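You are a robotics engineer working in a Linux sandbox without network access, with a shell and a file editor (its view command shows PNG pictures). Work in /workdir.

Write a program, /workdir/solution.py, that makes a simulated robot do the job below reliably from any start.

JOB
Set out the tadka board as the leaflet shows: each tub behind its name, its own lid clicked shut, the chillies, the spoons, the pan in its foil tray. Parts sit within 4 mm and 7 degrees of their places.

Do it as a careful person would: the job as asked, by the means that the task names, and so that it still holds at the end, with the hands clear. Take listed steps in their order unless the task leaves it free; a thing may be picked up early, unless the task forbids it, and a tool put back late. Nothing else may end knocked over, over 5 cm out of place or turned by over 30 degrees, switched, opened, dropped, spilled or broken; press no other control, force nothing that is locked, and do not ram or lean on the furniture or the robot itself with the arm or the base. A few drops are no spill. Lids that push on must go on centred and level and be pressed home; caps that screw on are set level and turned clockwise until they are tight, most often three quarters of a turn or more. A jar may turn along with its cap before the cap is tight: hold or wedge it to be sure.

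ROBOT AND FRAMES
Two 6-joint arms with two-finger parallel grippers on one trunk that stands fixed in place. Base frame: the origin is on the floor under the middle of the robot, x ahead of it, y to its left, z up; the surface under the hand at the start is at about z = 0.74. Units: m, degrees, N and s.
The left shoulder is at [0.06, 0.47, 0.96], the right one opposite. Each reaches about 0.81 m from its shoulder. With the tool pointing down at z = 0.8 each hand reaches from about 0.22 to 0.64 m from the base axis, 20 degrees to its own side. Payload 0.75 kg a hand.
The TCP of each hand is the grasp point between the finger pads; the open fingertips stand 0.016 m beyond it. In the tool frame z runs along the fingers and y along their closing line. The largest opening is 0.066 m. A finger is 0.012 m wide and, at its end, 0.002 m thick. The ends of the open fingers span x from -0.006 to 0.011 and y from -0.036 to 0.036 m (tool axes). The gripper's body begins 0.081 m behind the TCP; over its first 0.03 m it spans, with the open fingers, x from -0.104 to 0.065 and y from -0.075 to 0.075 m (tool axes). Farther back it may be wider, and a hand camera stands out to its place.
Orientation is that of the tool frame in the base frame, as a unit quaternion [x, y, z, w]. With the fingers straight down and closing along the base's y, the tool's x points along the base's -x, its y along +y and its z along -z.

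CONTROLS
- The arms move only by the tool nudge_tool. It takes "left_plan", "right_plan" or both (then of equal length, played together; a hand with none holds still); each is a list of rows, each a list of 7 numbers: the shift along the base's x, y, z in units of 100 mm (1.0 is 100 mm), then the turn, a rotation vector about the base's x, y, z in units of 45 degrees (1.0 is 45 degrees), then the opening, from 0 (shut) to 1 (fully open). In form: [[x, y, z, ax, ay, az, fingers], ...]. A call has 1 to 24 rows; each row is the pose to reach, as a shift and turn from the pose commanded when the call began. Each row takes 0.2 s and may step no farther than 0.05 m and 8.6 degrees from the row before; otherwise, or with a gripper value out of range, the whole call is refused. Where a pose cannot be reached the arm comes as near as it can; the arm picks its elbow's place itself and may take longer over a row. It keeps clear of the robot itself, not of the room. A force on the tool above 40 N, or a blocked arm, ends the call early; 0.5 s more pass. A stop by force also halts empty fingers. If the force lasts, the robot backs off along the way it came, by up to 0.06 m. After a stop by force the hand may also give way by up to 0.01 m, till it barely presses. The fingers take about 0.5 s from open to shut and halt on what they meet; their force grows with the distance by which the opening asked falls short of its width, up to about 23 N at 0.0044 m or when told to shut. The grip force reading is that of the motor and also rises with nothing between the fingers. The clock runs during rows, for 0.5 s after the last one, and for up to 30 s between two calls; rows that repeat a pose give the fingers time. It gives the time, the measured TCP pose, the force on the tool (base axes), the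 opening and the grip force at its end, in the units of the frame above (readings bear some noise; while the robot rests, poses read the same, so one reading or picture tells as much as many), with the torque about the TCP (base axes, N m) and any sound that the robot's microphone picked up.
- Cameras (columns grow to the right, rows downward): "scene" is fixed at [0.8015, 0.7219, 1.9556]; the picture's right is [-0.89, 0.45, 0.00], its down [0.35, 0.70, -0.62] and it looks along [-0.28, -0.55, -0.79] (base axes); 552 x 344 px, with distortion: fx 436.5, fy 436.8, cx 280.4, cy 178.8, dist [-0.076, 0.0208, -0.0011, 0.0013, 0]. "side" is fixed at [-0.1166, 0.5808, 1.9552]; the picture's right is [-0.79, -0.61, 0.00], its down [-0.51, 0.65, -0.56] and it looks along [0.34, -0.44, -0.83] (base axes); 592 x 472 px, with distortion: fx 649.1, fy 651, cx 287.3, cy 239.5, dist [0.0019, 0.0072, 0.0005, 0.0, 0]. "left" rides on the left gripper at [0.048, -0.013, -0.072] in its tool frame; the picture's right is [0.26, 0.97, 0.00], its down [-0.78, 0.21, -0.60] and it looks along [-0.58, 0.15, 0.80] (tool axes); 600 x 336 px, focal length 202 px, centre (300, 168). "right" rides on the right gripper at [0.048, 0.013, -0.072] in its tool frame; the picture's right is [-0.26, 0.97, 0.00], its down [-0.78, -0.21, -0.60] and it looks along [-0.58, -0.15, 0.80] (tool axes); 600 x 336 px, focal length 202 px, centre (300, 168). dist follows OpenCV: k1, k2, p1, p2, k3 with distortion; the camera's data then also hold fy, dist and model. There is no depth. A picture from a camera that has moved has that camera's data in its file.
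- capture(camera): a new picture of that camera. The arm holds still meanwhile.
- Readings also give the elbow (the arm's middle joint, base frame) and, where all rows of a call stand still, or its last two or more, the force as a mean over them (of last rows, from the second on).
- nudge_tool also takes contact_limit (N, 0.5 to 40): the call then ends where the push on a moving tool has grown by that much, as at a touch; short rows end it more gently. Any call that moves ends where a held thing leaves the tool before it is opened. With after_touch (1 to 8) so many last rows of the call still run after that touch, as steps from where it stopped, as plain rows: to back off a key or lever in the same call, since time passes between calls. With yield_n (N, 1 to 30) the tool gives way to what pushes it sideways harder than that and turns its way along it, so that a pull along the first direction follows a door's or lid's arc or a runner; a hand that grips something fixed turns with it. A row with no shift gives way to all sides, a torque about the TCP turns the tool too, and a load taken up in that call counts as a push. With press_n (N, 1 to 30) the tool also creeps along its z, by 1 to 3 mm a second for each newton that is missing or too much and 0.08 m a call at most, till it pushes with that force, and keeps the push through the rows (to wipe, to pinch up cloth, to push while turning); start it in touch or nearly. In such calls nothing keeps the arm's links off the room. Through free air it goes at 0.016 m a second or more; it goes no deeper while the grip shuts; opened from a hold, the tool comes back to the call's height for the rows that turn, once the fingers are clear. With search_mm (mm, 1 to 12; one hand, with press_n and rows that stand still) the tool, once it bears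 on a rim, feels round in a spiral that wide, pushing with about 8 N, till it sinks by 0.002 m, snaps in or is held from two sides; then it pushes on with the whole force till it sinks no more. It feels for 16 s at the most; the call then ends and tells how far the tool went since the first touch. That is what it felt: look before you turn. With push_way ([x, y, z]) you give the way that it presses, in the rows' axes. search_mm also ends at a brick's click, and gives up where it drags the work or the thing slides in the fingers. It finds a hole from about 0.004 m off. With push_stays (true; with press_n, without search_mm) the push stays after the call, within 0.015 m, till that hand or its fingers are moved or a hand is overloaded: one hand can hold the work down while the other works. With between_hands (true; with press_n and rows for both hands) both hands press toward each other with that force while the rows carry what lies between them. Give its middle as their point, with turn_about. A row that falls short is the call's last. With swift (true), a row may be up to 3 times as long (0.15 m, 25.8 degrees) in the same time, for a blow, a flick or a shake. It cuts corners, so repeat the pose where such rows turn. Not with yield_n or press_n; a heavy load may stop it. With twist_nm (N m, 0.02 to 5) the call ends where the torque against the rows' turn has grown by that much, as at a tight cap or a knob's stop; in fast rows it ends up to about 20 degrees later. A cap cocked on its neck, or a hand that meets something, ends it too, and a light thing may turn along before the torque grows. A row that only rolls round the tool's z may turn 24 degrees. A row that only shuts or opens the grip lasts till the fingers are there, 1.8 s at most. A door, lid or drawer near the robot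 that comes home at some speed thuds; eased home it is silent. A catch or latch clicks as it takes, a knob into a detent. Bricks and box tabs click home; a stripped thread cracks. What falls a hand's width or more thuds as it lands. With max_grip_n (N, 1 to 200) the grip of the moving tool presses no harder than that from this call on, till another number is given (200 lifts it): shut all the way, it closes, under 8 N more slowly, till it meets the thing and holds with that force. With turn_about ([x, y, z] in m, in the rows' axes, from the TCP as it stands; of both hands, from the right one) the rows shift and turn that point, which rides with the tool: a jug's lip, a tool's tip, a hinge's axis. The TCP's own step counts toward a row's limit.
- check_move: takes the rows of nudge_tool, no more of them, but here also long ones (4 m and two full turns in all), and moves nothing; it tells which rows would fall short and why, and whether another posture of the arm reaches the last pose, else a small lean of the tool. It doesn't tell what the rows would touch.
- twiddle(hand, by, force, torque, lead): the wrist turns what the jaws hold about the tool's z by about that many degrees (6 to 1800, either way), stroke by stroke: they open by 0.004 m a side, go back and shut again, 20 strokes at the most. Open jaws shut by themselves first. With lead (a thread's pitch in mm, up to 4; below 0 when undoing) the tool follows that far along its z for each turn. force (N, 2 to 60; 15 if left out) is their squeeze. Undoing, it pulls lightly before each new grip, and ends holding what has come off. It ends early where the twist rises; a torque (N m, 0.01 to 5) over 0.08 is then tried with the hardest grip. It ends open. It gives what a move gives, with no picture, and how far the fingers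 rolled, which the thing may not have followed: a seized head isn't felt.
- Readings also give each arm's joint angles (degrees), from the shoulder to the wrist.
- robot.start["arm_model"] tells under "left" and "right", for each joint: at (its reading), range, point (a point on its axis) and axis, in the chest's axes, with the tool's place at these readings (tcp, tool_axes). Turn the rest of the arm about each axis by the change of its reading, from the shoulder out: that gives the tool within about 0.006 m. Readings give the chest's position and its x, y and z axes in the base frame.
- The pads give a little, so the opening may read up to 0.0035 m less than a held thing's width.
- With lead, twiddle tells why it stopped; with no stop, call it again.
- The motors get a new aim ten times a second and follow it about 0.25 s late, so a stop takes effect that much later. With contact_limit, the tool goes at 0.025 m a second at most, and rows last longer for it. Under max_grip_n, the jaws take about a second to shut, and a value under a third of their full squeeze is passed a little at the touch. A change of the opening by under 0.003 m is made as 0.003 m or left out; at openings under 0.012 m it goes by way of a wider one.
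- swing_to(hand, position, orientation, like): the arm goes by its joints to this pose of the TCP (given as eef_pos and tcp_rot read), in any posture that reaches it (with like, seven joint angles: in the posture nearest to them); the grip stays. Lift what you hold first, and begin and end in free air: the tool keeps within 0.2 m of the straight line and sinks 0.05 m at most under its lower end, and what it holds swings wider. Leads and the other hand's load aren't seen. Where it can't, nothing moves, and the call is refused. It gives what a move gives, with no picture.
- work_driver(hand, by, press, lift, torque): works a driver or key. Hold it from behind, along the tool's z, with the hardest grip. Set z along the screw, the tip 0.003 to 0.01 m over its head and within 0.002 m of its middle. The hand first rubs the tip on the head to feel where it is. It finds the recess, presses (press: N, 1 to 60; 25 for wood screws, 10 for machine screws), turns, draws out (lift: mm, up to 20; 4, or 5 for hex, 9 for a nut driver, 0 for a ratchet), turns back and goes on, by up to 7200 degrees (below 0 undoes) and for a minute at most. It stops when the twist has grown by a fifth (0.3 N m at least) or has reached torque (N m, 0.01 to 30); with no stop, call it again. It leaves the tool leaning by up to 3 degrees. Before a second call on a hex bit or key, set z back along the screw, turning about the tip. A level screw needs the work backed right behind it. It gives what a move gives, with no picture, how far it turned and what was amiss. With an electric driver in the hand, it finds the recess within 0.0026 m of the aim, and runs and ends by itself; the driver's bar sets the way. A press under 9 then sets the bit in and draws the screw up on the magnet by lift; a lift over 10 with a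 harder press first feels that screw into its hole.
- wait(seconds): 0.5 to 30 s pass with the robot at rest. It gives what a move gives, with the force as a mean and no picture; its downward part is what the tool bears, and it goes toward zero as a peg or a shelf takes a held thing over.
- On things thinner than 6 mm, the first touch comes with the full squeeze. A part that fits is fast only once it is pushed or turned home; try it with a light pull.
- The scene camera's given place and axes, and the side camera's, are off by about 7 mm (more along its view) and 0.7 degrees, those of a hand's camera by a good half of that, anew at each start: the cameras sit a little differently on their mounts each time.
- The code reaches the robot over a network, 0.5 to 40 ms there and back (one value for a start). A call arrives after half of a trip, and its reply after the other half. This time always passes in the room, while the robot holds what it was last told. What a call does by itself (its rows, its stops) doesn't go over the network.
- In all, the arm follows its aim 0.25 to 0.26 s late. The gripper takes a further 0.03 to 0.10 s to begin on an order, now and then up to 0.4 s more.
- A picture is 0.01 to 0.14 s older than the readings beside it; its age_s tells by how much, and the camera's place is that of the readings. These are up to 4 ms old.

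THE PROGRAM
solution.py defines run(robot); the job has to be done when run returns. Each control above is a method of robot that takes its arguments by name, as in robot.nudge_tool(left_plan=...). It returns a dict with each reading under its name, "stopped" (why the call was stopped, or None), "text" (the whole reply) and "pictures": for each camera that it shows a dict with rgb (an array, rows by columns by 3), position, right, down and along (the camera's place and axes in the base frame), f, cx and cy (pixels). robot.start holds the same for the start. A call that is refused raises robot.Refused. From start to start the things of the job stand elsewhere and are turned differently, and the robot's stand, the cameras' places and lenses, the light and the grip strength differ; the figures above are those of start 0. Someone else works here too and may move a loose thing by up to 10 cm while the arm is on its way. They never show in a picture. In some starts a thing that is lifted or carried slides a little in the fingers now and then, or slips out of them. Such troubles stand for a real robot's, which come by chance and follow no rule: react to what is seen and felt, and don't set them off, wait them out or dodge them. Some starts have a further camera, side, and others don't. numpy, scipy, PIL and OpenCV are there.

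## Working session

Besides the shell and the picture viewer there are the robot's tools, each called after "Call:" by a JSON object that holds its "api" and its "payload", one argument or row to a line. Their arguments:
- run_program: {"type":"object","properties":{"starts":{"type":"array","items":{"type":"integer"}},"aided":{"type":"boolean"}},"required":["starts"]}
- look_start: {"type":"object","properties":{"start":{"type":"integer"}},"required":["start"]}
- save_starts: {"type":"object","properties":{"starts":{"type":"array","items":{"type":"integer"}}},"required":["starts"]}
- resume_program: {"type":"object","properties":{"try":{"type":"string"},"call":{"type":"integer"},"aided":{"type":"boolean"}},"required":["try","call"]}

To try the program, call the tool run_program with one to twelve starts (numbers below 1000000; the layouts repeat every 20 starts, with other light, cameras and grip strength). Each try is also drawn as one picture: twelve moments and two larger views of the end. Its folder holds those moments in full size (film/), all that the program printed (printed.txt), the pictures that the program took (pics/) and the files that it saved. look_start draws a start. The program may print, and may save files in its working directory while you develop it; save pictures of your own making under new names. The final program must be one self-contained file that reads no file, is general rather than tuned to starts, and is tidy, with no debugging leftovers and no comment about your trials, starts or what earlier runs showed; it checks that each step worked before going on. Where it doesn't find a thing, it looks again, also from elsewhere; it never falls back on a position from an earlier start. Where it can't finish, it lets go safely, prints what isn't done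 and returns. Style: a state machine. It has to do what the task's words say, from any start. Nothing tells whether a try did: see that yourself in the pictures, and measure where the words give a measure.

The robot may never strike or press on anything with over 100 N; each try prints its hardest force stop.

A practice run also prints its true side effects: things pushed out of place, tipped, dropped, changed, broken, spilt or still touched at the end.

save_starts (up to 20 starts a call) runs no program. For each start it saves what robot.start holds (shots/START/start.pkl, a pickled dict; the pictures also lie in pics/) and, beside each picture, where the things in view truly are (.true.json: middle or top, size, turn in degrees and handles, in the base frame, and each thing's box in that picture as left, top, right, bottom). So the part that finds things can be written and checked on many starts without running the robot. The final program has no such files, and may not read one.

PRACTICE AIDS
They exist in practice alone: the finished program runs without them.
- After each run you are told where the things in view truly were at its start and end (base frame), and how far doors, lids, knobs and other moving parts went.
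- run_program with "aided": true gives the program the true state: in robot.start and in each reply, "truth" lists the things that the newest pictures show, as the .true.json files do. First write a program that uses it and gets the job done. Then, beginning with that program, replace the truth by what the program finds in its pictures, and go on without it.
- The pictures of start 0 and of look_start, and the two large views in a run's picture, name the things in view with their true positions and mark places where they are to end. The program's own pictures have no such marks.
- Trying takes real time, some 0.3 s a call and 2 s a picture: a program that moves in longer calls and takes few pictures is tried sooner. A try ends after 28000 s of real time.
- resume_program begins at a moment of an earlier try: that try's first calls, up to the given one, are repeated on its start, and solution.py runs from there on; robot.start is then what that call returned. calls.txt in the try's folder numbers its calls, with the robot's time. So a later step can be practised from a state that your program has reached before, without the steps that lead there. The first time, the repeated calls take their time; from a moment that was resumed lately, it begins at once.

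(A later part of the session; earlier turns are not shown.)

View /workdir/view/p.png

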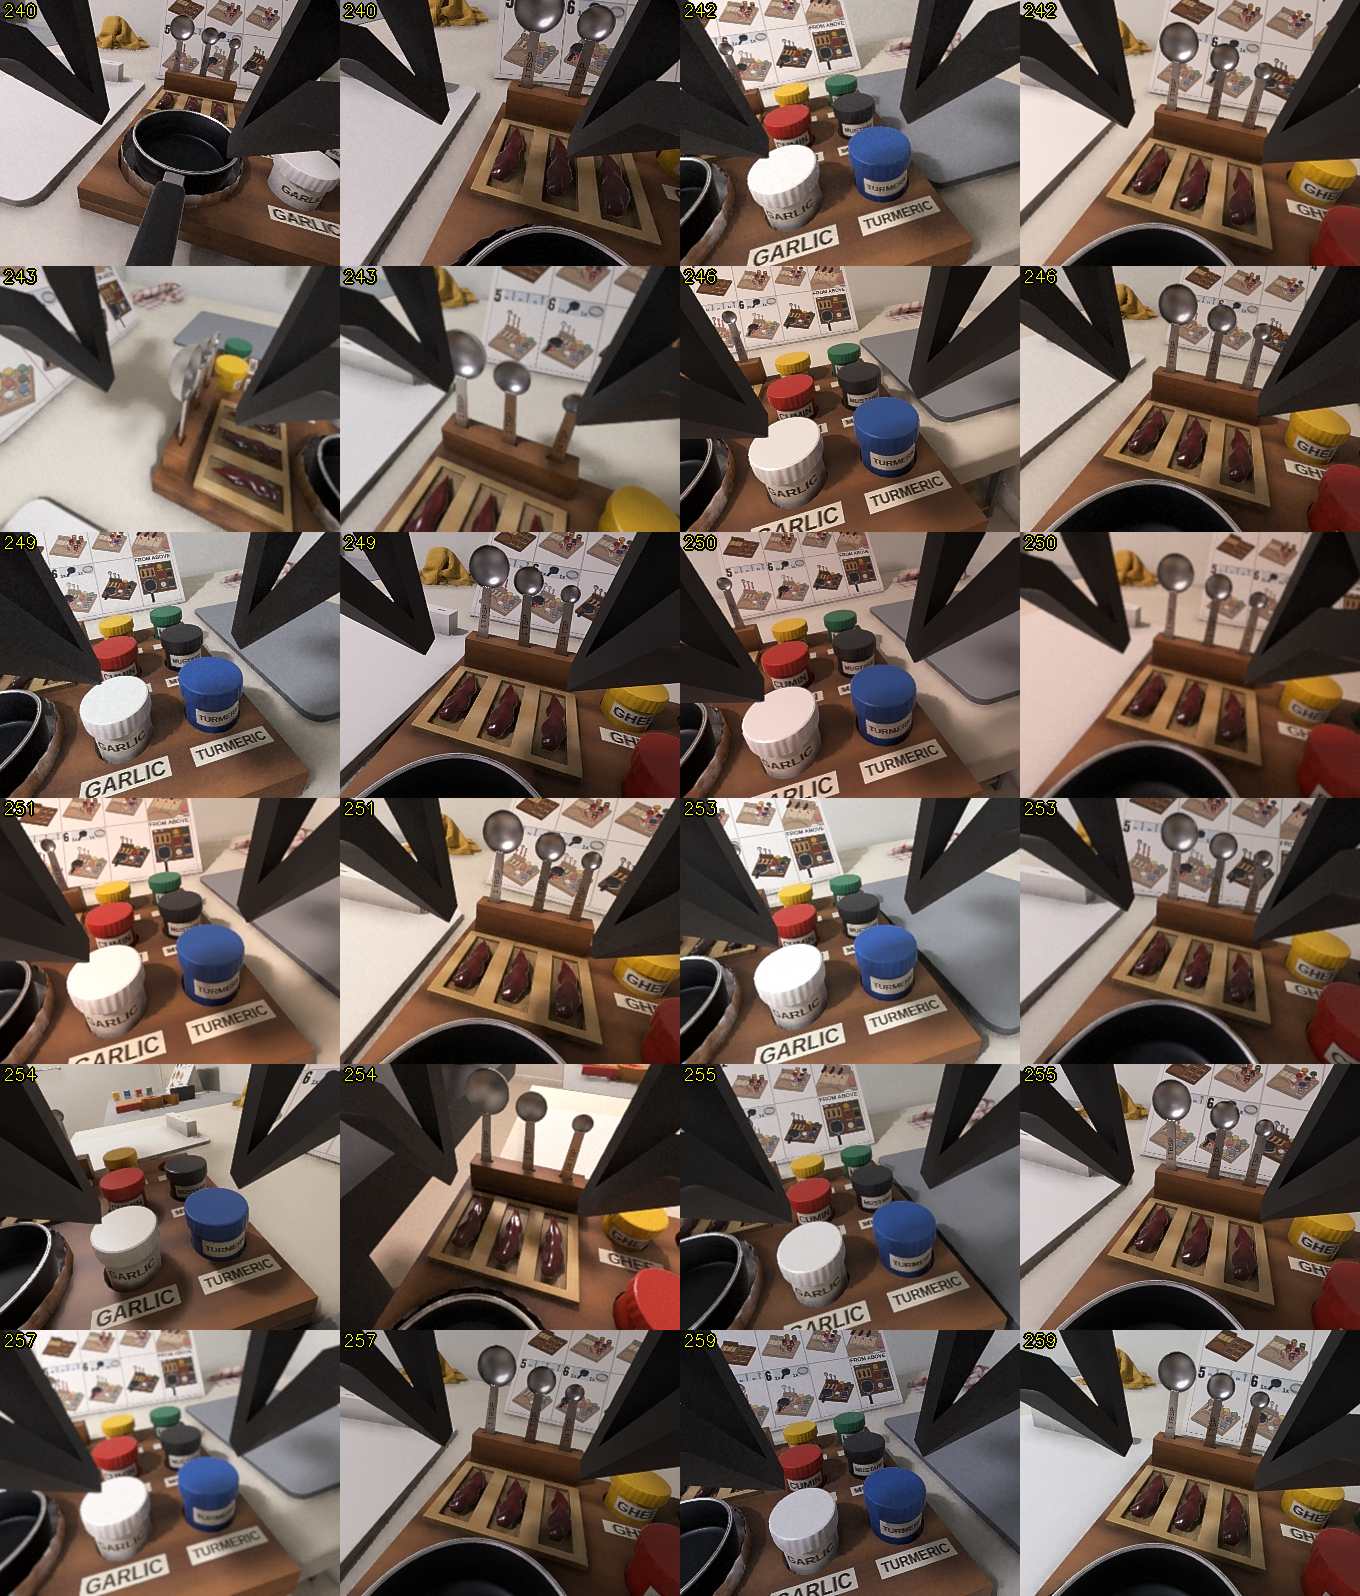

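```bash
cd /workdir/dev; ls ../runs | awk -F_start '{ if ($2%20==14) print }' | tail -6 | tr '\n' ' '; echo; python3 - <<'EOF'
import re,glob,numpy as np
rows=[]
for f in sorted(glob.glob('/workdir/runs/07[5-9]_*/log.txt')):
    st=None
    for l in open(f):
        if l[0].isupper(): st=l.split()[0]
        m=re.search(r'refit (\w+) spoon .* miss r\[(.*?)\] s\[(.*?)\]',l)
        if m and st in('CHECK','INSPECT'):
            r=np.array(m[2].split(),float); s=np.array(m[3].split(),float); h=dict(large=65,medium=59,small=53)[m[1]]
            rows.append((f[14:26],st,m[1],s[0]+h*np.radians(r[1]),s[1]-h*np.radians(r[0]),s[0],r[1]))
for st in('CHECK','INSPECT'):
  for n in('large','medium','small'):
    a=np.array([r[3:] for r in rows if r[1]==st and r[2]==n]); print(st,n,len(a),'X mid',np.sort(a[:,0]).round(1)[[0,1,2,len(a)//2,-3,-2,-1]],'Y mid',np.percentile(a[:,1],[5,50,95]).round(1))
EOF
cat > t_14.py <<'EOF'
from util import *
import glob
run=[os.path.basename(d) for d in sorted(glob.glob('/workdir/runs/07*_start*')) if int(d.split('start')[1])%20==14 and os.path.exists(d+'/snap.pkl')][-1]
j0=snap(run,2); sc=Scene(j0.calibration); old=j0.scene
for a,b in zip([*sc.parts,sc.holder,*sc.mats,sc.board],[*old.parts,old.holder,*old.mats,old.board]): a.place=b.place
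sc.keep_out=old.keep_out
print(run,sc.board.place[:3,3],yaw_of(sc.board.place)/DEG,[m.place[:3,3] for m in sc.mats])
sc.board.place=pose((.357,.003,BOARD_TOP),rot_z(-1*DEG))
hing=sc.tubs[1]; hing.place=pose((.529,-.204,MAT_TOP),rot_z(-90*DEG))
for done in ([],[0],[0,2,3,4,5]):
    for k in done: sc.tubs[k].place=sc.board.place@sc.tubs[k].goal
    pl=Planner(sc,j0.arms,hing); g=pl.goals()[0]; t0=time.time(); tr=pl.plan()
    print(done,'here',(pl.eases(hing.place)>0).sum(1),'free goal',[(freedom(a,g@hing.tools)>0).sum() for a in j0.arms],'goal',(pl.final_eases(g)>0).sum(1),pl.final_eases(g).max(1),tr and (tr.arm.hand,(sc.board.place@tr.target)[:3,3]*1000),f'{time.time()-t0:.0f}s')
EOF
python3 t_14.py; cat ../src/55_drag.py
```

```text
074_start74 075_start94 076_start114 077_start134 082_start214 084_start254 
CHECK large 36 X mid [-1.8 -1.5 -0.9  0.2  0.9  1.1  1.1] Y mid [0.1 2.1 3.3]
CHECK medium 39 X mid [-3.2 -2.4 -2.1 -0.3  0.9  1.1  1.3] Y mid [1.  2.3 4.1]
CHECK small 38 X mid [-2.7 -2.5 -2.4  0.   1.2  1.5  2.1] Y mid [-0.8  0.7  2.3]
INSPECT large 48 X mid [-4.3 -4.2 -4.1 -0.   1.7  2.6  2.8] Y mid [-0.4  3.   4.4]
INSPECT medium 50 X mid [-2.8 -2.8 -2.7  0.   1.   1.2  1.2] Y mid [-0.1  2.6  4.9]
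INSPECT small 44 X mid [-2.6 -2.5 -2.3  0.5  1.3  1.5  2.1] Y mid [-1.5  1.2  4.3]
077_start134 [0.36 0.01 0.77] -0.9489986164463827 [array([ 0.46, -0.26,  0.74]), array([0.42, 0.32, 0.74])]
[] here [ 0 88] free goal [np.int64(144), np.int64(20)] goal [126  15] [1. 1.] ('right', array([468.59,  93.07, 752.2 ])) 1s
[0] here [ 0 88] free goal [np.int64(144), np.int64(20)] goal [113   8] [1.   0.73] ('right', array([468.59,  93.07, 752.2 ])) 1s
[0, 2, 3, 4, 5] here [  0 145] free goal [np.int64(144), np.int64(20)] goal [112   2] [1.   0.24] ('right', array([468.59,  93.07, 752.2 ])) 1s


class BoardPlanner:
    """Finds where the board is best worked on, and how both hands slide it there."""
    SQUARE = rot_z(-math.pi / 2)
    RIM = np.vstack([Outline().rectangle(-0.145, 0.145, -0.13, 0.13, -0.022, 0.012).points, *Board.clouds])

    def __init__(self, scene, arms):
        self.scene, self.arms = scene, arms
        self.supports = [TABLE_SOLID, *scene.mat_solids()]
        self.obstacles = scene.loose_solids() + scene.keep_out
        self.mats = [Solid(raised(mat.place, -0.1), (*mat.size[:2], 0.2)) for mat in self.supports[1:]]
        feet = [apply(thing.place, thing.clouds[0]) for thing in (scene.board, *scene.mats, *scene.parts)
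                if thing.place is not None]
        self.nearest = np.vstack(feet)[:, 0].min() + 0.1

    def handiness(self, board):
        """The mean share of its grasps by which a part reaches its goal; less if the board may overhang."""
        shares, pan = [], self.scene.pan
        if TRUNK.distance(np.vstack([apply(board @ pan.goal, pan.points), apply(board, self.RIM)])).min() < 18 * MM:
            return 0.0
        for part in self.scene.parts:
            if part.place is not None and not part.any_yaw:
                arm = min(self.arms, key=lambda arm: norm(part.centre - shoulder(arm.hand)))
                shares.append(freedom(arm, board @ part.goal @ part.tools) @ part.liking / part.liking.sum())
        overhang = max(0.0, self.nearest - board[0, 3])
        return math.exp(np.mean(np.log(np.array(shares or [1.0]) + 0.002)) - overhang / 0.1)

    def room(self, places):
        return room_at(np.array(places), self.RIM, 0.0, self.obstacles + self.mats)

    def way_to(self, target):
        """The board's poses on a clear way to the target, turning where there is most room, or None."""
        start = self.scene.board.place
        pivots = target[:3, 3] + [(x, y, 0) for x in (0.0, 0.03) for y in np.arange(-15, 16) * 4 * MM]
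        turning = np.min([self.room([pose(pivot, blend(start, target, share)[:3, :3]) for pivot in pivots])
                          for share in np.linspace(0, 1, 13)], 0)
        pivot = pivots[turning.argmax()]
        for corners in ([start, target], [start, pose(pivot, start[:3, :3]), pose(pivot, target[:3, :3]), target]):
            way = [start]
            for first, second in zip(corners, corners[1:]):
                twist = twist_between(first, second)
                count = math.ceil(max(norm(twist[3:]) / (7 * MM), norm(twist[:3]) / (2.5 * DEG)))
                way += [blend(first, second, (k + 1) / count) for k in range(count)]
            room = self.room(way)
            if room.min() > min(room[0], 0.0) - 8 * MM:
                return way
        return None

    def way(self):
        """The way to a clearly handier place, or None if there is none."""
        start = self.scene.board.place
        places = [pose((x, y, BOARD_TOP), rotation) for rotation in (self.SQUARE, start[:3, :3])
                  for x in self.nearest + np.arange(-2, 8) * 0.018 for y in np.arange(-12, 9) * 0.01]
        places = [place for place, room in zip(places, self.room(places)) if room > 3 * MM]
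        scores = [self.handiness(place) for place in places]
        least = 1.25 * self.handiness(start)
        for k in np.argsort(scores)[::-1]:
            way = self.way_to(places[k]) if scores[k] > least else None
            if way:
                return way
        return None

    def grips(self, way):
        """A grasp for each hand, and the part of the way that they can go; None if there are none."""
        board, chosen = self.scene.board, []
        marks = sorted({*range(0, len(way), 4), len(way) - 1})
        for arm in self.arms:
            scores = [np.ones(len(board.tools))]
            for mark in marks:
                rail = board.body[2].placed(way[mark])
                scores.append(np.minimum(scores[-1], ease(arm, way[mark] @ board.tools, board.gape, self.supports,
                                                          self.obstacles + [rail], scores[-1] > 0)))
            chosen.append(np.array(scores[1:]) * board.liking)
        points = gripper_points(board.gape)[0][::3]
        for reached in range(len(marks) - 1, 0, -1):
            scores = np.minimum.outer(chosen[0][reached], chosen[1][reached])
            for flat in np.argsort(-scores, axis=None)[:np.count_nonzero(scores)]:
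                left, right = (board.tools[k] for k in np.unravel_index(flat, scores.shape))
                gaps = apply(left, points)[:, None] - apply(right, points)
                if norm(left[:3, 3] - right[:3, 3]) > 0.18 and np.linalg.norm(gaps, axis=-1).min() > 0.06:
                    return (left, right), way[:marks[reached] + 1]
        return None
```

```bash
cd /workdir; python3 dev/build.py dev/trace.py; echo "_MAX=300" >> solution.py; cat dev/harness.py | head -40
```

```text
import pickle, time, numpy as np
class Rec:
    """logs calls and replies; pictures are stored by the runner itself"""
    def __init__(s,robot):
        s._r=robot; s.start=robot.start; s.Refused=robot.Refused; s.log=[('start',{},s.strip(robot.start))]
    def strip(s,r):
        r=dict(r); r['pictures']={k:{a:b for a,b in v.items() if a!='rgb'} for k,v in r.get('pictures',{}).items()}; return r
    def __getattr__(s,n):
        f=getattr(s._r,n)
        def call(**k):
            if len(s.log)>globals().get('_MAX',2500): raise RuntimeError('too many calls')
            r=f(**k); s.log.append((n,k,s.strip(r))); return r
        return call
    def dump(s): pickle.dump(s.log,open('log.pkl','wb'))
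```

Call:
{"api": "run_program", "payload": {
  "starts": [254]
}}

```text
start 254: the program ran to its end; ended at 419 s after 300 calls; force stops 0; side effects: td hing lid is still touched; picture: runs/085_start254/film.png
truly, at the start (base frame, m): tadka board middle [0.441, 0.026, 0.771], turned -2.0 degrees; ghee tub middle [0.588, -0.182, 0.773], turned -163.0 degrees; hing tub middle [0.492, -0.18, 0.773], turned -87.0 degrees; cumin tub middle [0.579, -0.336, 0.773], turned -87.0 degrees; mustard tub middle [0.495, -0.26, 0.773], turned -87.0 degrees; garlic tub middle [0.499, -0.339, 0.773], turned -87.0 degrees; turmeric tub middle [0.575, -0.256, 0.773], turned -87.0 degrees; large ghee spoon middle [0.569, 0.281, 0.818], turned -84.0 degrees; medium cumin spoon middle [0.556, 0.385, 0.811], turned -84.0 degrees; small hing spoon middle [0.559, 0.333, 0.806], turned -84.0 degrees; foil drip tray middle [0.451, 0.378, 0.762], turned -84.0 degrees; black tadka pan middle [0.33, 0.321, 0.77], turned -76.0 degrees; whole chilli middle [0.398, 0.237, 0.755], turned -93.0 degrees; whole chilli middle [0.45, 0.242, 0.755], turned -84.0 degrees; whole chilli middle [0.502, 0.247, 0.755], turned -75.0 degrees; yellow lid middle [0.328, -0.286, 0.755], turned 96.0 degrees
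truly, at the end (base frame, m): tadka board middle [0.358, 0.007, 0.771], turned -2.0 degrees; ghee tub middle [0.399, 0.096, 0.776], turned -2.0 degrees; hing tub middle [0.471, 0.096, 0.776], turned 2.0 degrees; cumin tub middle [0.397, 0.019, 0.776], turned -1.0 degrees; mustard tub middle [0.467, 0.014, 0.776], turned -4.0 degrees; garlic tub middle [0.393, -0.062, 0.776], turned -3.0 degrees; turmeric tub middle [0.467, -0.063, 0.776], turned -1.0 degrees; large ghee spoon middle [0.569, 0.281, 0.818], turned -84.0 degrees; medium cumin spoon middle [0.556, 0.385, 0.811], turned -84.0 degrees; small hing spoon middle [0.559, 0.333, 0.806], turned -84.0 degrees; foil drip tray middle [0.451, 0.378, 0.762], turned -84.0 degrees; black tadka pan middle [0.33, 0.321, 0.77], turned -76.0 degrees; whole chilli middle [0.398, 0.237, 0.755], turned -93.0 degrees; whole chilli middle [0.45, 0.242, 0.755], turned -84.0 degrees; whole chilli middle [0.502, 0.247, 0.755], turned -75.0 degrees; yellow lid middle [0.399, 0.096, 0.797], turned 49.0 degrees
 1418, in settle
    self.move(target)
    ~~~~~~~~~^^^^^^^^
  File "solution.py", line 1405, in move
    self.send(aims)
    ~~~~~~~~~^^^^^^
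  File "solution.py", line 1391, in send
    self.read(self.robot.nudge_tool(**{self.hand + "_plan": self.rows(batch)}, **options))
              ~~~~~~~~~~~~~~~~~~~~~^^^^^^^^^^^^^^^^^^^^^^^^^^^^^^^^^^^^^^^^^^^^^^^^^^^^^^
  File "solution.py", line 2625, in call
    if len(s.log)>globals().get('_MAX',2500): raise RuntimeError('too many calls')
                                              ^^^^^^^^^^^^^^^^^^^^^^^^^^^^^^^^^^^^
RuntimeError: too many calls
```

```bash
cd /workdir/dev; bash part.sh 085_start254 "hing tub|BRING|green lid" | head -30; python3 pp.py 084_start254 20 52 1 0.39
```

```text
BRING_BOARD #47 t87
 loosen 8.0
 board 0.363 0.009 -1.4 cpu 4
BRING_BOARD #73 t154
 board 0.363 0.009 -1.3 cpu 2
PLAN hing tub #119 t225
 right head -11->74 lean 40 off 0mm 0d cpu 0.3
 refit hing tub p34 ok 0.87/60 change r[ 0. -0. -1.] s[ 0.1 1.1 -1.1] legible True
GRASP hing tub #122 t232
 w 40.3 g 29.4
 held p35 0.77/44 r[1.5 4. 1.3] s[ 0.2 -0.3 2.8] w 40.3 legible True
 held p36 0.86/44 r[2.4 2.4 1.7] s[ 0.2 -0.7 3.3] w 40.3 legible True
 lower [0. 0.] -> 0.4 r[ 0.2 -0.1 -0. ] s[0.8 0.5 2.4] [-3.1, -3.5, 3.8]
 refit hing tub p37 ok 0.89/36 change r[-0. -0. -0.] s[ 0.2 0. -0.1] miss r[-0. -0. -0.] s[ 0.2 0. -0.1] legible True
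PLAN green lid #262 t386
 right head 90->43 lean 40 off 0mm 45d cpu 0.3
 refit green lid p61 ok 0.96/55 change r[ 0. 0. -0.] s[ 0.5 -0.3 0.8] 
GRASP green lid #264 t390
 w 46.6 g 30.0
 held p62 0.56/25 r[0. 0. 0.] s[0. 0. 0.] w 46.6 
 held p63 0.58/24 r[0. 0. 0.] s[0. 0. 0.] w 46.6 
 lower [0. 0.] -> 10.0 r[ 0.2 -0.1 -0.2] s[ 1.3 1. 11. ] [-1.2, -2.8, 4.9]
 held p64 0.58/24 r[0. 0. 0.] s[0. 0. 0.] w 46.6 
 lower [0. 1.2] -> 8.9 r[ 0.4 -0.4 0.1] s[1.1 2.5 9.9] [-5.3, -7.3, 4.0]
 held p65 0.18/38 r[0. 0. 0.] s[0. 0. 0.] w 46.6 
 held p66 0.21/39 r[0. 0. 0.] s[0. 0. 0.] w 46.6 
 lower [ 0. -1.2] -> 10.1 r[ 0.8 -0.2 -0.1] s[ 1.7 0.4 11.1] [-4.4, -6.1, 3.7]
 held p67 0.28/25 r[0. 0. 0.] s[0. 0. 0.] w 46.6 
 held p68 0.22/37 r[0. 0. 0.] s[0. 0. 0.] w 46.6 
 lower [0. 2.4] -> 9.2 r[ 0.4 -0.7 0.2] s[ 1.2 4.2 10.2] [0.3, 0.2, 5.1]
198
```

View /workdir/view/p.png

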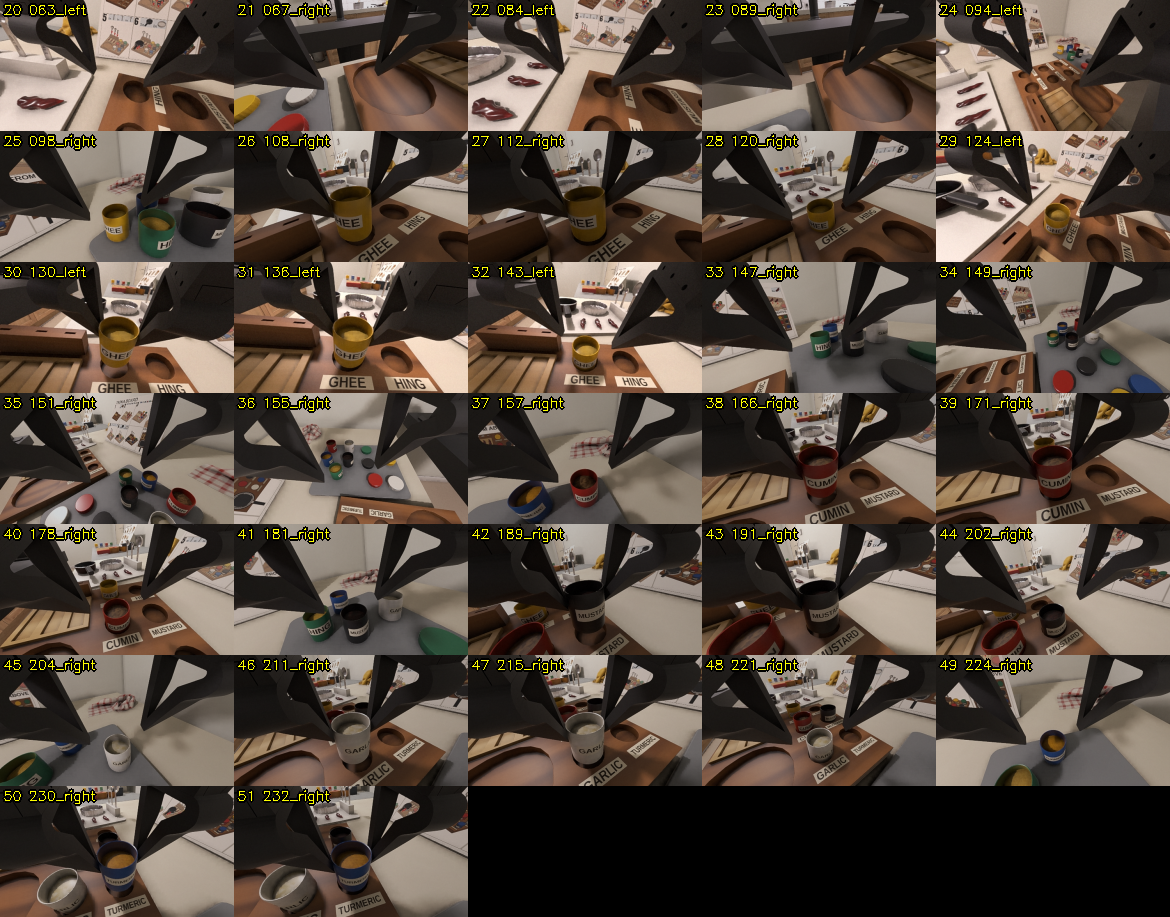

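```bash
cd /workdir/dev; python3 - <<'EOF'
from util import *
run='085_start254'; R,L,F=rec(run); ims=[]
for n in (61,62,63,64,65,67):
    v=vw(run,n); r=v.r; lid=make('green lid'); lid.base.place=r['places']['hing tub']; p=r['places']['green lid'] if r['held'] is None else r['tool']@r['held']; lid.place=p
    im=overlay(v,lid,p,.12,330); text(im,str(n)); ims.append(im)
sheet('p',ims,3)
EOF
grep -c . ../runs/085_start254/log.txt; for r in 074_start74 075_start94 076_start114 077_start134; do bash part.sh $r "green lid" | cut -c1-110 | grep -v "push\|^PRESS\|^GRASP\|^ w " | head -12; done
```

```text
174
PLAN green lid #282 t392
 right head -135->92 lean 10 off 0mm 45d cpu 0.8
 refit green lid p62 ok 0.97/60 change r[-0. 0. 0.] s[-0.4 -1.4 -0.2] 
 held p63 0.73/45 r[-0.4 -0.3 0. ] s[ 0.1 -0.1 -0.7] w 46.2 
 held p64 0.69/45 r[-0.4 0.2 0. ] s[ 0.2 -0.1 -0.8] w 46.2 
 lower [0. 0.] -> 1.2 r[-0.1 -0. -0.1] s[-0.2 -0.6 2.2] [-1.6, -1.5, 4.1]
 refit green lid p65 ok 0.80/60 change r[ 0. 0. -0.] s[0.1 0.8 0.3] miss r[ -0. 0. -45.] s[-0.8 0.1 0.3] 
 refit green lid p66 ok 0.87/60 change r[ 0. -0. -0.] s[ 0.2 -0.6 0.5] miss r[ 0. 0. -45.] s[-0.2 0.3 -1.3] 
PLAN green lid #277 t400
 right head 90->44 lean 40 off 0mm 45d cpu 0.3
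 refit green lid p65 ok 0.96/55 change r[ 0. -0. 0.] s[ 0.1 0.1 -0.5] 
 held p66 0.72/39 r[ 0.3 -0.3 -0.2] s[-0.1 0.1 -0.1] w 46.5 
 held p67 0.58/38 r[ 0.3 -0.3 -0.2] s[-0.1 0.1 -0.1] w 46.5 
 lower [0. 0.] -> 0.9 r[-0.2 -0.3 -0.2] s[ 0.9 -0.1 1.9] [-4.0, -5.9, 6.3]
 refit green lid p68 ok 0.75/48 change r[ 0. -0. 0.] s[ 1.6 -0.3 0.3] miss r[ 0. -0. -45.] s[ 1.6 -0.3 0.3] 
 refit green lid p69 ok 0.79/56 change r[ 0. -0. 0.] s[-0.6 0.5 0.4] miss r[ 0. -0. -45.] s[ 1. 0.2 -1.3] 
 label 2.0 True
PLAN green lid #297 t433
 right head 90->44 lean 40 off 0mm 45d cpu 0.4
 refit green lid p69 ok 1.00/55 change r[ 0. 0. -0.] s[-0.4 -0.6 0.5] 
 held p70 0.27/26 r[0. 0. 0.] s[0. 0. 0.] w 46.6 
 held p71 0.33/24 r[0. 0. 0.] s[0. 0. 0.] w 46.6 
 lower [0. 0.] -> 4.1 r[ 0.5 -0.1 0. ] s[0.9 1.3 5.1] [-4.1, -5.6, 2.2]
 held p72 0.21/24 r[0. 0. 0.] s[0. 0. 0.] w 46.6 
 lower [0. 1.2] -> 9.2 r[ 0.6 -0.4 -0.1] s[ 1.1 2.1 10.2] [-0.8, -0.4, 4.8]
 held p73 0.17/24 r[0. 0. 0.] s[0. 0. 0.] w 46.5 
 held p74 0.25/24 r[0. 0. 0.] s[0. 0. 0.] w 46.5 
 lower [ 0. -1.2] -> 2.3 r[ 0.2 0.1 -0.1] s[-0.3 -0.5 3.3] [-1.6, -0.8, 1.0]
 refit green lid p75 ok 0.93/40 change r[ 0. -0. -0.] s[0.6 0.3 0.2] miss r[ 0. 0. -45.] s[0.6 0.3 0.2] 
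```

View /workdir/view/p.png

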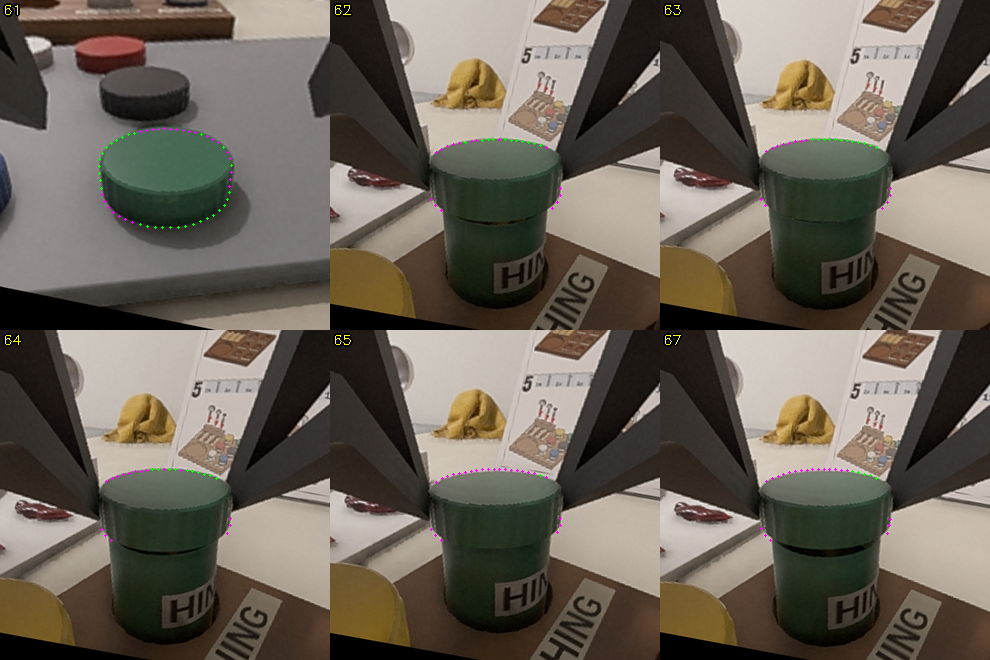

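```bash
cd /workdir/dev; python3 - <<'EOF'
import re,glob,numpy as np,collections
rows=collections.defaultdict(list)
for f in sorted(glob.glob('/workdir/runs/07[0-9]_*/log.txt')):
    st=None
    for l in open(f):
        if l[0].isupper(): st=l.split()[0]
        m=re.search(r'refit (\w+) spoon p(\d+) .* miss r\[(.*?)\] s\[(.*?)\]',l)
        if m and st in('CHECK','INSPECT'):
            r=np.array(m[3].split(),float); s=np.array(m[4].split(),float); h=dict(large=65,medium=59,small=53)[m[1]]
            rows[f.split('/')[3],m[1]].append((st[0]+m[2],round(s[0]+h*np.radians(r[1]),1),s[0],r[1]))
print(len(rows))
for k,v in rows.items():
    if max(abs(x[1]) for x in v)>2.3: print(k,' '.join(f'{a}:{b}({c},{d}d)' for a,b,c,d in v))
EOF
N=$(ls ../runs/084_start255/pics/*.png | grep -v /000_ | wc -l); echo $N; python3 pp.py 084_start255 $((N-36)) $N 1 0.39
```

```text
127
('074_start61', 'large') C170:0.4(0.6,-0.2d) I209:-4.5(0.3,-4.2d) I211:-3.6(1.8,-4.8d)
('074_start66', 'medium') C263:-3.0(0.4,-3.3d) I348:-2.9(1.8,-4.6d) I401:-2.9(1.8,-4.6d)
('075_start83', 'medium') C195:-2.4(-0.1,-2.2d) I243:-2.7(-0.2,-2.4d) I245:-2.6(-0.3,-2.2d)
('075_start88', 'small') C119:-2.5(1.7,-4.5d) C121:-2.7(1.4,-4.4d) I189:-2.6(1.7,-4.6d)
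('075_start91', 'large') C136:0.9(0.8,0.1d) I167:-4.2(0.5,-4.1d)
('077_start122', 'medium') C133:0.2(-0.0,0.2d) I175:-2.5(0.1,-2.5d) I185:-2.6(0.3,-2.8d)
('077_start122', 'small') C141:1.1(1.0,0.1d) I175:-2.5(0.9,-3.7d) I185:-2.1(1.6,-4.0d)
('077_start122', 'large') C145:0.9(0.6,0.3d) I175:-3.6(1.3,-4.3d) I183:-3.9(1.1,-4.4d) I185:-4.1(1.1,-4.6d)
('077_start128', 'medium') C123:0.5(0.5,0.0d) I170:-2.8(0.1,-2.8d) I172:-2.8(0.1,-2.8d)
('077_start128', 'large') C140:1.1(0.9,0.2d) I168:-3.6(-0.9,-2.4d) I170:-3.2(0.1,-2.9d)
('077_start130', 'small') C132:-2.4(1.2,-3.9d) I171:-2.3(1.2,-3.8d)
('077_start130', 'large') C137:-1.8(0.8,-2.3d) I169:-3.6(-0.0,-3.2d)
('077_start139', 'medium') C147:-3.2(1.3,-4.4d) I204:0.7(0.6,0.1d)
('079_start143', 'large') C138:0.4(0.2,0.2d) I166:2.8(1.6,1.1d) I168:0.2(-0.5,0.6d)
('079_start145', 'medium') C139:1.3(1.1,0.2d) I263:-2.7(1.7,-4.3d)
('079_start157', 'large') C140:0.0(-0.2,0.2d) I208:2.6(2.0,0.5d) I210:0.2(-0.0,0.2d)
('079_start159', 'large') C124:0.8(0.9,-0.1d) I156:-4.3(0.4,-4.1d) I158:-4.1(1.2,-4.7d)
206
206
```

View /workdir/view/p.png

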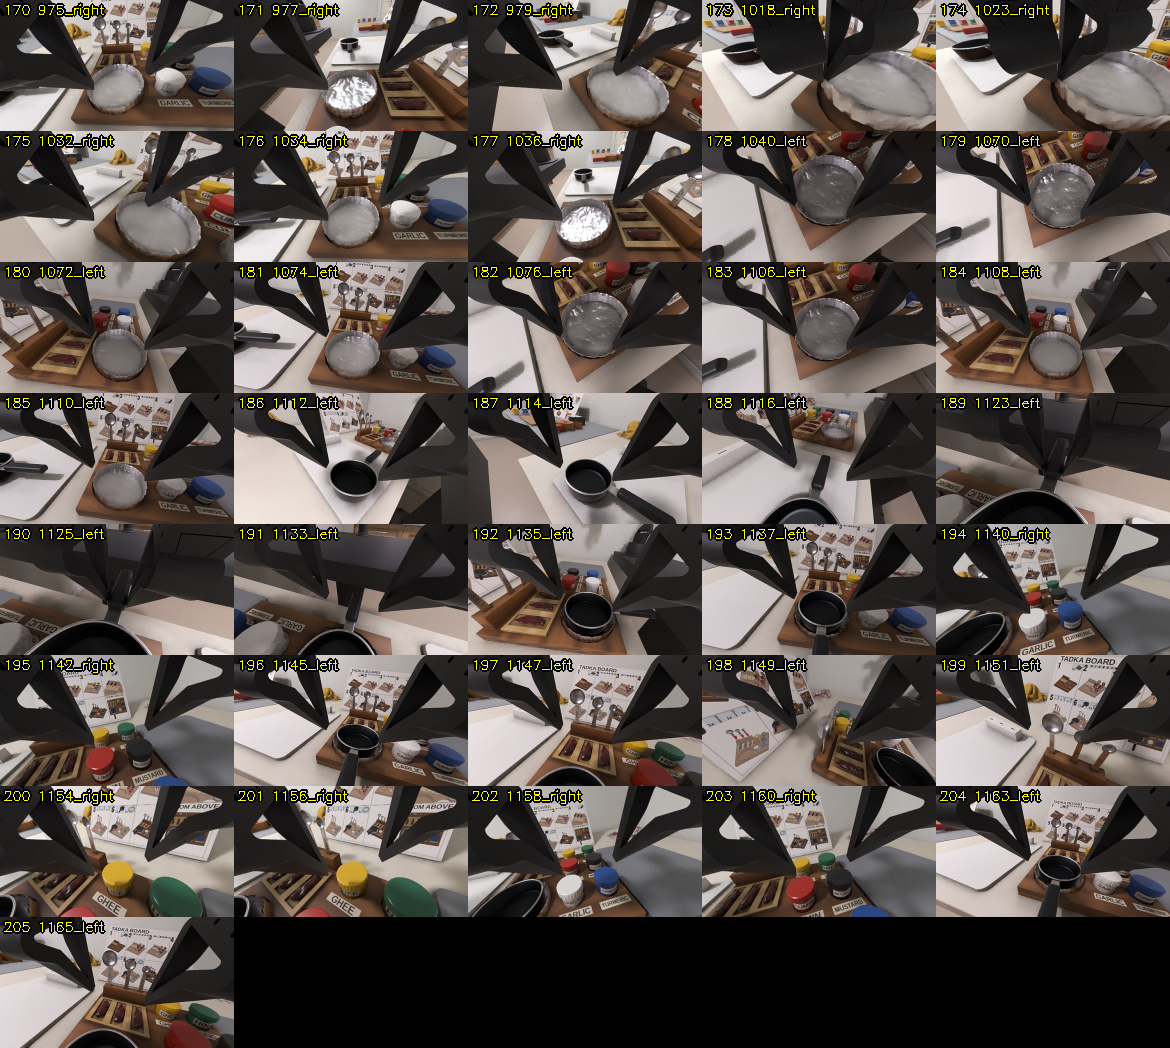

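```bash
cd /workdir/dev; cat > t_lean.py <<'EOF'
from util import *
import re
for run,a,b in (('079_start159',124,156),('075_start91',136,167),('077_start122',145,175),('077_start128',140,168),('077_start130',137,169)):
    R,L,F=rec(run); sp=make('large spoon'); marks=[(int(re.search(r'#(\d+)',l)[1]),l.split()[0][:5]+l.split()[1][:2]) for l in open(f'/workdir/runs/{run}/log.txt') if l[0].isupper() and '#' in l]; out=[]; last=None
    for n in range(a,b+1):
        if 'camera' not in R[n-1]: continue
        v=vw(run,n); B=v.r['board']; g=B@sp.goal
        if not v.shows(v.project(apply(g,(0,0,.11)))) or abs(unit(v.eye-g[:3,3])@B[:3,0])>.75: continue
        f=max((fit_thing(sp,g@pose(rotation=rot_y(t*DEG)),[v],[RAIL.placed(B)],8) for t in(0,-4)),key=lambda f:f.merit)
        if f.share>.55 and f.seen>40:
            x=apply(inverse(g)@f.place,(0,0,.065))[0]/MM; seq=[m for c,m in marks if (last or 0)<c<=v.r['call']] if last else []; last=v.r['call']
            out.append((' '.join(m for m in seq if m[:5] in('GRASP','SET_D','COAX','COAXf','COAXfo','CARRY')))+f' [{x:.1f}]')
    print(run,*out)
j=snap('079_start159',-1); sc=j.scene; print([p.name for p in sc.parts if not p.done])
for sp in sc.spoons:
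    pl=Planner(sc,j.arms,sp); e=pl.eases(sp.place); print(sp.name,e.round(1)[0],e.round(1)[1].max(),pl.plan() is not None)
EOF
python3 t_lean.py
```

```text
079_start159  [0.8] GRASPfo CARRYfo SET_Dfo COAXfo [-4.5]  [-4.5] GRASPpa [-3.5] CARRYpa SET_Dpa [-4.1]  [-4.2] GRASPpa CARRYpa SET_Dpa [-4.1]  [-3.8]  [-4.2]
075_start91  [0.9] GRASPfo GRASPfo GRASPfo GRASPfo CARRYfo SET_Dfo [-4.5] GRASPpa CARRYpa SET_Dpa [-4.3]  [-4.4]  [-4.6]  [-4.1]  [-4.2]  [-4.9]  [-2.4]  [-4.6]
077_start122  [1.0] GRASPfo GRASPfo GRASPfo CARRYfo SET_Dfo [-0.3]  [-0.1] COAXfo [-5.0]  [-4.6] GRASPpa [-6.5] CARRYpa SET_Dpa [-4.4]  [-3.5]  [-4.3]
077_start128  [1.1] GRASPfo CARRYfo SET_Dfo [0.6]  [0.6] COAXfo [-2.6] COAXfo [-3.3]  [-3.1] GRASPpa CARRYpa SET_Dpa [-3.3]  [-3.6]  [-3.3]
077_start130  [-1.7] GRASPfo GRASPfo GRASPfo CARRYfo SET_Dfo COAXfo [-3.5]  [-3.9] GRASPpa [-5.0] CARRYpa SET_Dpa [-3.3]  [-3.6]  [-3.8]
[]
large spoon [ 0.9  1.   1.   1.   1.   1.   1.   1.   1.   1.   0.   0.  -0.  -0. ] -0.0 True
medium spoon [ 0.  -0.   0.   0.   0.   0.7  0.9  0.6  0.7  0.8  0.   0.  -0.  -0. ] 0.9 True
small spoon [-0.  -0.  -0.  -0.   0.   0.7  0.8  0.   0.8  1.   0.  -0.  -0.  -0. ] 1.0 True
```

```bash
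cd /workdir/dev; grep -n -A6 "^def twist_between\|^def twisted\|^def spun" ../src/10_geometry.py; python3 - <<'EOF'
from ed import sub
sub('26_','''    def jammed(self, board):
        return False

    def sits(self, board, strict):
        sideways''','''    def jammed(self, board):
        return False

    def trim(self, board, strict):
        """The small motion that it needs to stand straight in its place, or None."""
        return None

    def sits(self, board, strict):
        sideways''')
sub('26_','''    grasps = pinches((0, 0, 5.5), ALL_ROUND)
''','''    grasps = pinches((0, 0, 5.5), ALL_ROUND, LEANS[:-1]) + pinches((0, 0, 5.5), ALL_ROUND, LEANS[-1:], cost=1.3)
''')
sub('26_','''        return sideways < 12 * MM if self.shut else sideways < 4.8 * MM and abs(upward) < 4 * MM and tilt < 8 * DEG
''','''        return sideways < 12 * MM if self.shut else sideways < 4.8 * MM and abs(upward) < 4 * MM and tilt < 8 * DEG

    def trim(self, board, strict):
        """Once it is shut, its tub turns with it."""
        turn = wrap(yaw_of(board) - yaw_of(self.base.place))
        return spun(np.eye(4), turn, self.centre) if self.shut and abs(turn) > (3.5 if strict else 6.5) * DEG else None
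''')
sub('26_','''        return sideways, upward, tilt_of(self.place) if turn < 20 * DEG else turn
''','''        return sideways, upward, tilt_of(self.place) if turn < 20 * DEG else turn

    def trim(self, board, strict):
        """A jolt of the board may leave it leaning on one end of its slot."""
        twist = twist_between(self.goal, inverse(board) @ self.place)
        if abs(twist[3] + twist[1] * self.middle[2]) < (2.2 if strict else 2.6) * MM:
            return None
        return board @ twisted(self.goal, twist * (1, 0, 1, 0, 1, 1), self.goal[:3, 3]) @ inverse(self.place)
''')
sub('60_','''    ALIGN = "turn a shut tub till its label faces the front"''','''    ALIGN = "set a part straight where it stands"''')
sub('60_','''    def label_askew(self, part, most=3.5 * DEG):
        """By how much the tub under a shut lid has to be turned back; 0 if it stands well enough."""
        if not (isinstance(part, Lid) and part.shut and self.tries[part, State.ALIGN] < 4):
            return 0.0
        turn = wrap(yaw_of(self.scene.board.place) - yaw_of(part.base.place))
        return turn * (abs(turn) > most)
''','''    def worth_aligning(self, part, strict):
        return self.tries[part, State.ALIGN] < 4 and part.trim(self.scene.board.place, strict) is not None
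''')
sub('60_','''        lid, turn = self.part, self.label_askew(self.part)
        self.tries[lid, State.ALIGN] += 1
        scores = Planner(self.scene, self.arms, lid).eases(lid.place) * lid.liking
''','''        part, board = self.part, self.scene.board
        trim = inverse(part.place) @ part.trim(board.place, strict=True) @ part.place
        self.tries[part, State.ALIGN] += 1
        scores = Planner(self.scene, self.arms, part).eases(part.place) * part.liking
''')
sub('60_','''        self.travel(arm, backed(lid.place @ lid.tools[grasp], STANDOFF))
        self.look(arm)
        self.reach_round(arm, lid.place @ lid.tools[grasp], lid.gape)
        lid.take(arm)
        arm.move(spun(arm.tool, turn, lid.centre), stride=0.005, free=False)
        self.let_go(arm, lid.gape)
        lid.base.place = lid.base.place @ pose(rotation=rot_z(turn))
        return State.CHECK
''','''        self.travel(arm, backed(part.place @ part.tools[grasp], STANDOFF))
        self.look(arm)
        self.reach_round(arm, part.place @ part.tools[grasp], part.gape)
        part.take(arm)
        motion, moved = part.place @ trim @ inverse(part.place), part.base or part
        arm.move(motion @ arm.tool, stride=0.005, free=False)
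        self.let_go(arm, part.gape)
        moved.place = motion @ moved.place
        return State.CHECK
''')
sub('60_','''        if self.label_askew(part):
''','''        if self.worth_aligning(part, strict=True):
''')
sub('60_','''                part.done = self.examine(part, views) and self.in_place(part) and not self.label_askew(part, 6.5 * DEG)
''','''                part.done = self.examine(part, views) and self.in_place(part) and not self.worth_aligning(part, False)
''')
sub('45_','''    def in_recess(self, thing):
        """Tells whether a small thing has fallen into the foil's recess."""
        return (thing.place is not None and thing.reach < RECESS_RADIUS
                and norm((thing.centre - apply(self.board.place, (*RECESS, 0)))[:2]) < RECESS_RADIUS)
''','''    def in_recess(self, thing, place):
        """Tells whether a small thing at this place lies in the foil's recess."""
        return (place is not None and thing.reach < RECESS_RADIUS
                and norm((apply(place, thing.middle) - apply(self.board.place, (*RECESS, 0)))[:2]) < RECESS_RADIUS)
''')
sub('45_','''        return self.loose_solids(thing) + self.slab(hollow or self.in_recess(thing)) + self.board.solids()[2:]
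''','''        slab = self.slab(hollow or self.in_recess(thing, thing.place))
        return self.loose_solids(thing) + slab + self.board.solids()[2:]
''')
sub('50_','''        self.supports, self.obstacles = scene.supports(scene.in_recess(part)), scene.obstacles(part, part.base)

    def eases(self, place, wanted=(True, True)):
        return np.array([ease(arm, place @ self.part.tools, self.part.gape, self.supports, self.obstacles, want)
''','''        self.obstacles = scene.obstacles(part, part.base)

    def eases(self, place, wanted=(True, True)):
        supports = self.scene.supports(self.scene.in_recess(self.part, place))
        return np.array([ease(arm, place @ self.part.tools, self.part.gape, supports, self.obstacles, want)
''')
sub('50_','''        """Places where the part could be set down to take it anew."""
        part = self.part
        if isinstance(part, RoundPart):
            in_its_well = [] if part.any_yaw or part.toppled else self.turns_of(self.goals()[0], 12)
            return self.turns_of(part.place, 12)[1:] + in_its_well
''','''        """Places where the part could be set down to take it anew; both hands reach the foil's recess."""
        part, recess = self.part, self.scene.board.place @ pose((*RECESS, -HOLE_DEPTH))
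        if isinstance(part, RoundPart):
            places = self.turns_of(part.place, 12)[1:]
            if not (part.any_yaw or part.toppled):
                places += self.turns_of(self.goals()[0], 12)
            if not (part.large or part.toppled) and clearance(recess[:3, 3], self.obstacles) > 0.04:
                places += self.turns_of(recess, 12)
            return places
''')
sub('50_','''        scores = np.array([scores for _, scores in options])
''','''        scores, solids = np.array([scores for _, scores in options]), self.scene.supports() + self.obstacles
''')
sub('50_','''            if scores.flat[flat] > 0 and route(arm, part.place @ tool, target @ tool, self.supports + self.obstacles,
                                               part.girth, apply(inverse(tool), part.load)):
''','''            load = apply(inverse(tool), part.load)
            if scores.flat[flat] > 0 and route(arm, part.place @ tool, target @ tool, solids, part.girth, load):
''')
EOF
grep -n "in_recess\|label_askew\|\.supports" ../src/*.py | cut -c1-150
cat > t_14.py <<'EOF'
from util import *
S=pickle.load(open('/workdir/runs/085_start254/snap.pkl','rb')); k=max(i for i,s in enumerate(S) if s[2]=='plan')
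j=snap('085_start254',k); sc=j.scene; new=Scene(j.calibration)
for a,b in zip(sc.parts,new.parts): a.tools,a.liking=b.tools,b.liking
def chain(p):
    for _ in range(3):
        t0=time.time(); pl=Planner(sc,j.arms,p); o=pl.options(); tr=pl.plan()
        if not tr: print(p.name,'no plan'); return
        tg=sc.board.place@tr.target; print(p.name,tr.arm.hand,'lean',round(180-tilt_of(tg@tr.grasp)/DEG),(tg[:3,3]*1000).round(),round(yaw_of(tg)/DEG),'best',round(max(s.max() for _,s in o),2),f'{time.time()-t0:.0f}s'); p.place=tg
        if p.sits(sc.board.place,False): return
for p in sc.lids[1:]: chain(p)
j=snap('085_start254',k); sc=j.scene
for l in sc.lids: l.place=None
sc.board_moved(pose((.362,.007,BOARD_TOP),rot_z(-1*DEG))); sc.tubs[1].place=pose((.529,-.204,MAT_TOP),rot_z(-90*DEG)); chain(sc.tubs[1])
EOF
python3 t_14.py
```

```text
79:def spun(matrix, angle, centre):
80-    """The pose turned about the vertical through the centre."""
81-    return twisted(matrix, np.r_[angle * UP, 0, 0, 0], centre)
82-
83-
84:def twisted(matrix, twist, centre):
85-    """The pose turned by twist[:3] about centre and then shifted by twist[3:]."""
86-    turn = from_rotvec(twist[:3])
87-    return pose(turn @ (matrix[:3, 3] - centre) + centre + twist[3:], turn @ matrix[:3, :3])
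88-
89-
90:def twist_between(first, second):
91-    """The turn and the shift of the origin that lead from one pose to another."""
92-    return np.r_[to_rotvec(second[:3, :3] @ first[:3, :3].T), second[:3, 3] - first[:3, 3]]
93-
94-
95-def blend(first, second, share):
96-    return twisted(first, twist_between(first, second) * share, first[:3, 3])
../src/45_scene.py:44:    def in_recess(self, thing, place):
../src/45_scene.py:54:        slab = self.slab(hollow or self.in_recess(thing, thing.place))
../src/50_plan.py:84:        supports = self.scene.supports(self.scene.in_recess(self.part, place))
../src/50_plan.py:145:        scores, solids = np.array([scores for _, scores in options]), self.scene.supports() + self.obstacles
../src/55_drag.py:10:        self.supports = [TABLE_SOLID, *scene.mat_solids()]
../src/55_drag.py:12:        self.mats = [Solid(raised(mat.place, -0.1), (*mat.size[:2], 0.2)) for mat in self.supports[1:]]
../src/55_drag.py:72:                scores.append(np.minimum(scores[-1], ease(arm, way[mark] @ board.tools, board.gape, self.supports,
../src/60_job.py:77:        solids = self.scene.supports() + self.scene.obstacles(*carried)
green lid right lean 10 [287. -50. 752.] -32 best 0.5 19s
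green lid left lean 10 [475.  97. 790.] -2 best 0.99 3s
red lid right lean 20 [401.  20. 790.] -92 best 0.99 1s
black lid right lean 20 [471.  17. 790.] -47 best 0.99 1s
white lid right lean 20 [397. -60. 790.] -47 best 0.99 3s
blue lid right lean 10 [471. -61. 790.] -47 best 0.99 2s
hing tub right lean 10 [288. -52. 752.] -31 best 0.45 16s
hing tub left lean 20 [474.  97. 752.] -1 best 0.89 2s
```

```bash
cd /workdir; cat > exp/lean.py <<'EOF'
_ins=Job.inspect; _LEANED=[]
def _inspect(s):
    if not _LEANED:
        _LEANED.append(1)
        for sp,deg in zip(s.scene.spoons,(-4.5,4.5,-4.5)):
            if not sp.done: continue
            sp.trim=lambda board,strict,sp=sp,deg=deg: twisted(np.eye(4),np.r_[board[:3,1]*deg*DEG,-board[:3,0]*deg*.2*MM],sp.place[:3,3])
            s.part=sp; s.transfer=Transfer(s.arms[0],None,None,None); keep=inverse(s.scene.board.place)@sp.place
            try: s.align()
            except Setback as e: _log('  lean failed',e)
            del sp.trim; s.tries[sp,State.ALIGN]=0; sp.place=s.scene.board.place@keep
        s.part=s.transfer=None
    return _ins(s)
Job.inspect=_inspect
_MAX=1500
EOF
python3 dev/build.py dev/trace.py exp/lean.py; python3 -c "import ast;ast.parse(open('solution.py').read())"
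```

```text
(no output)
```

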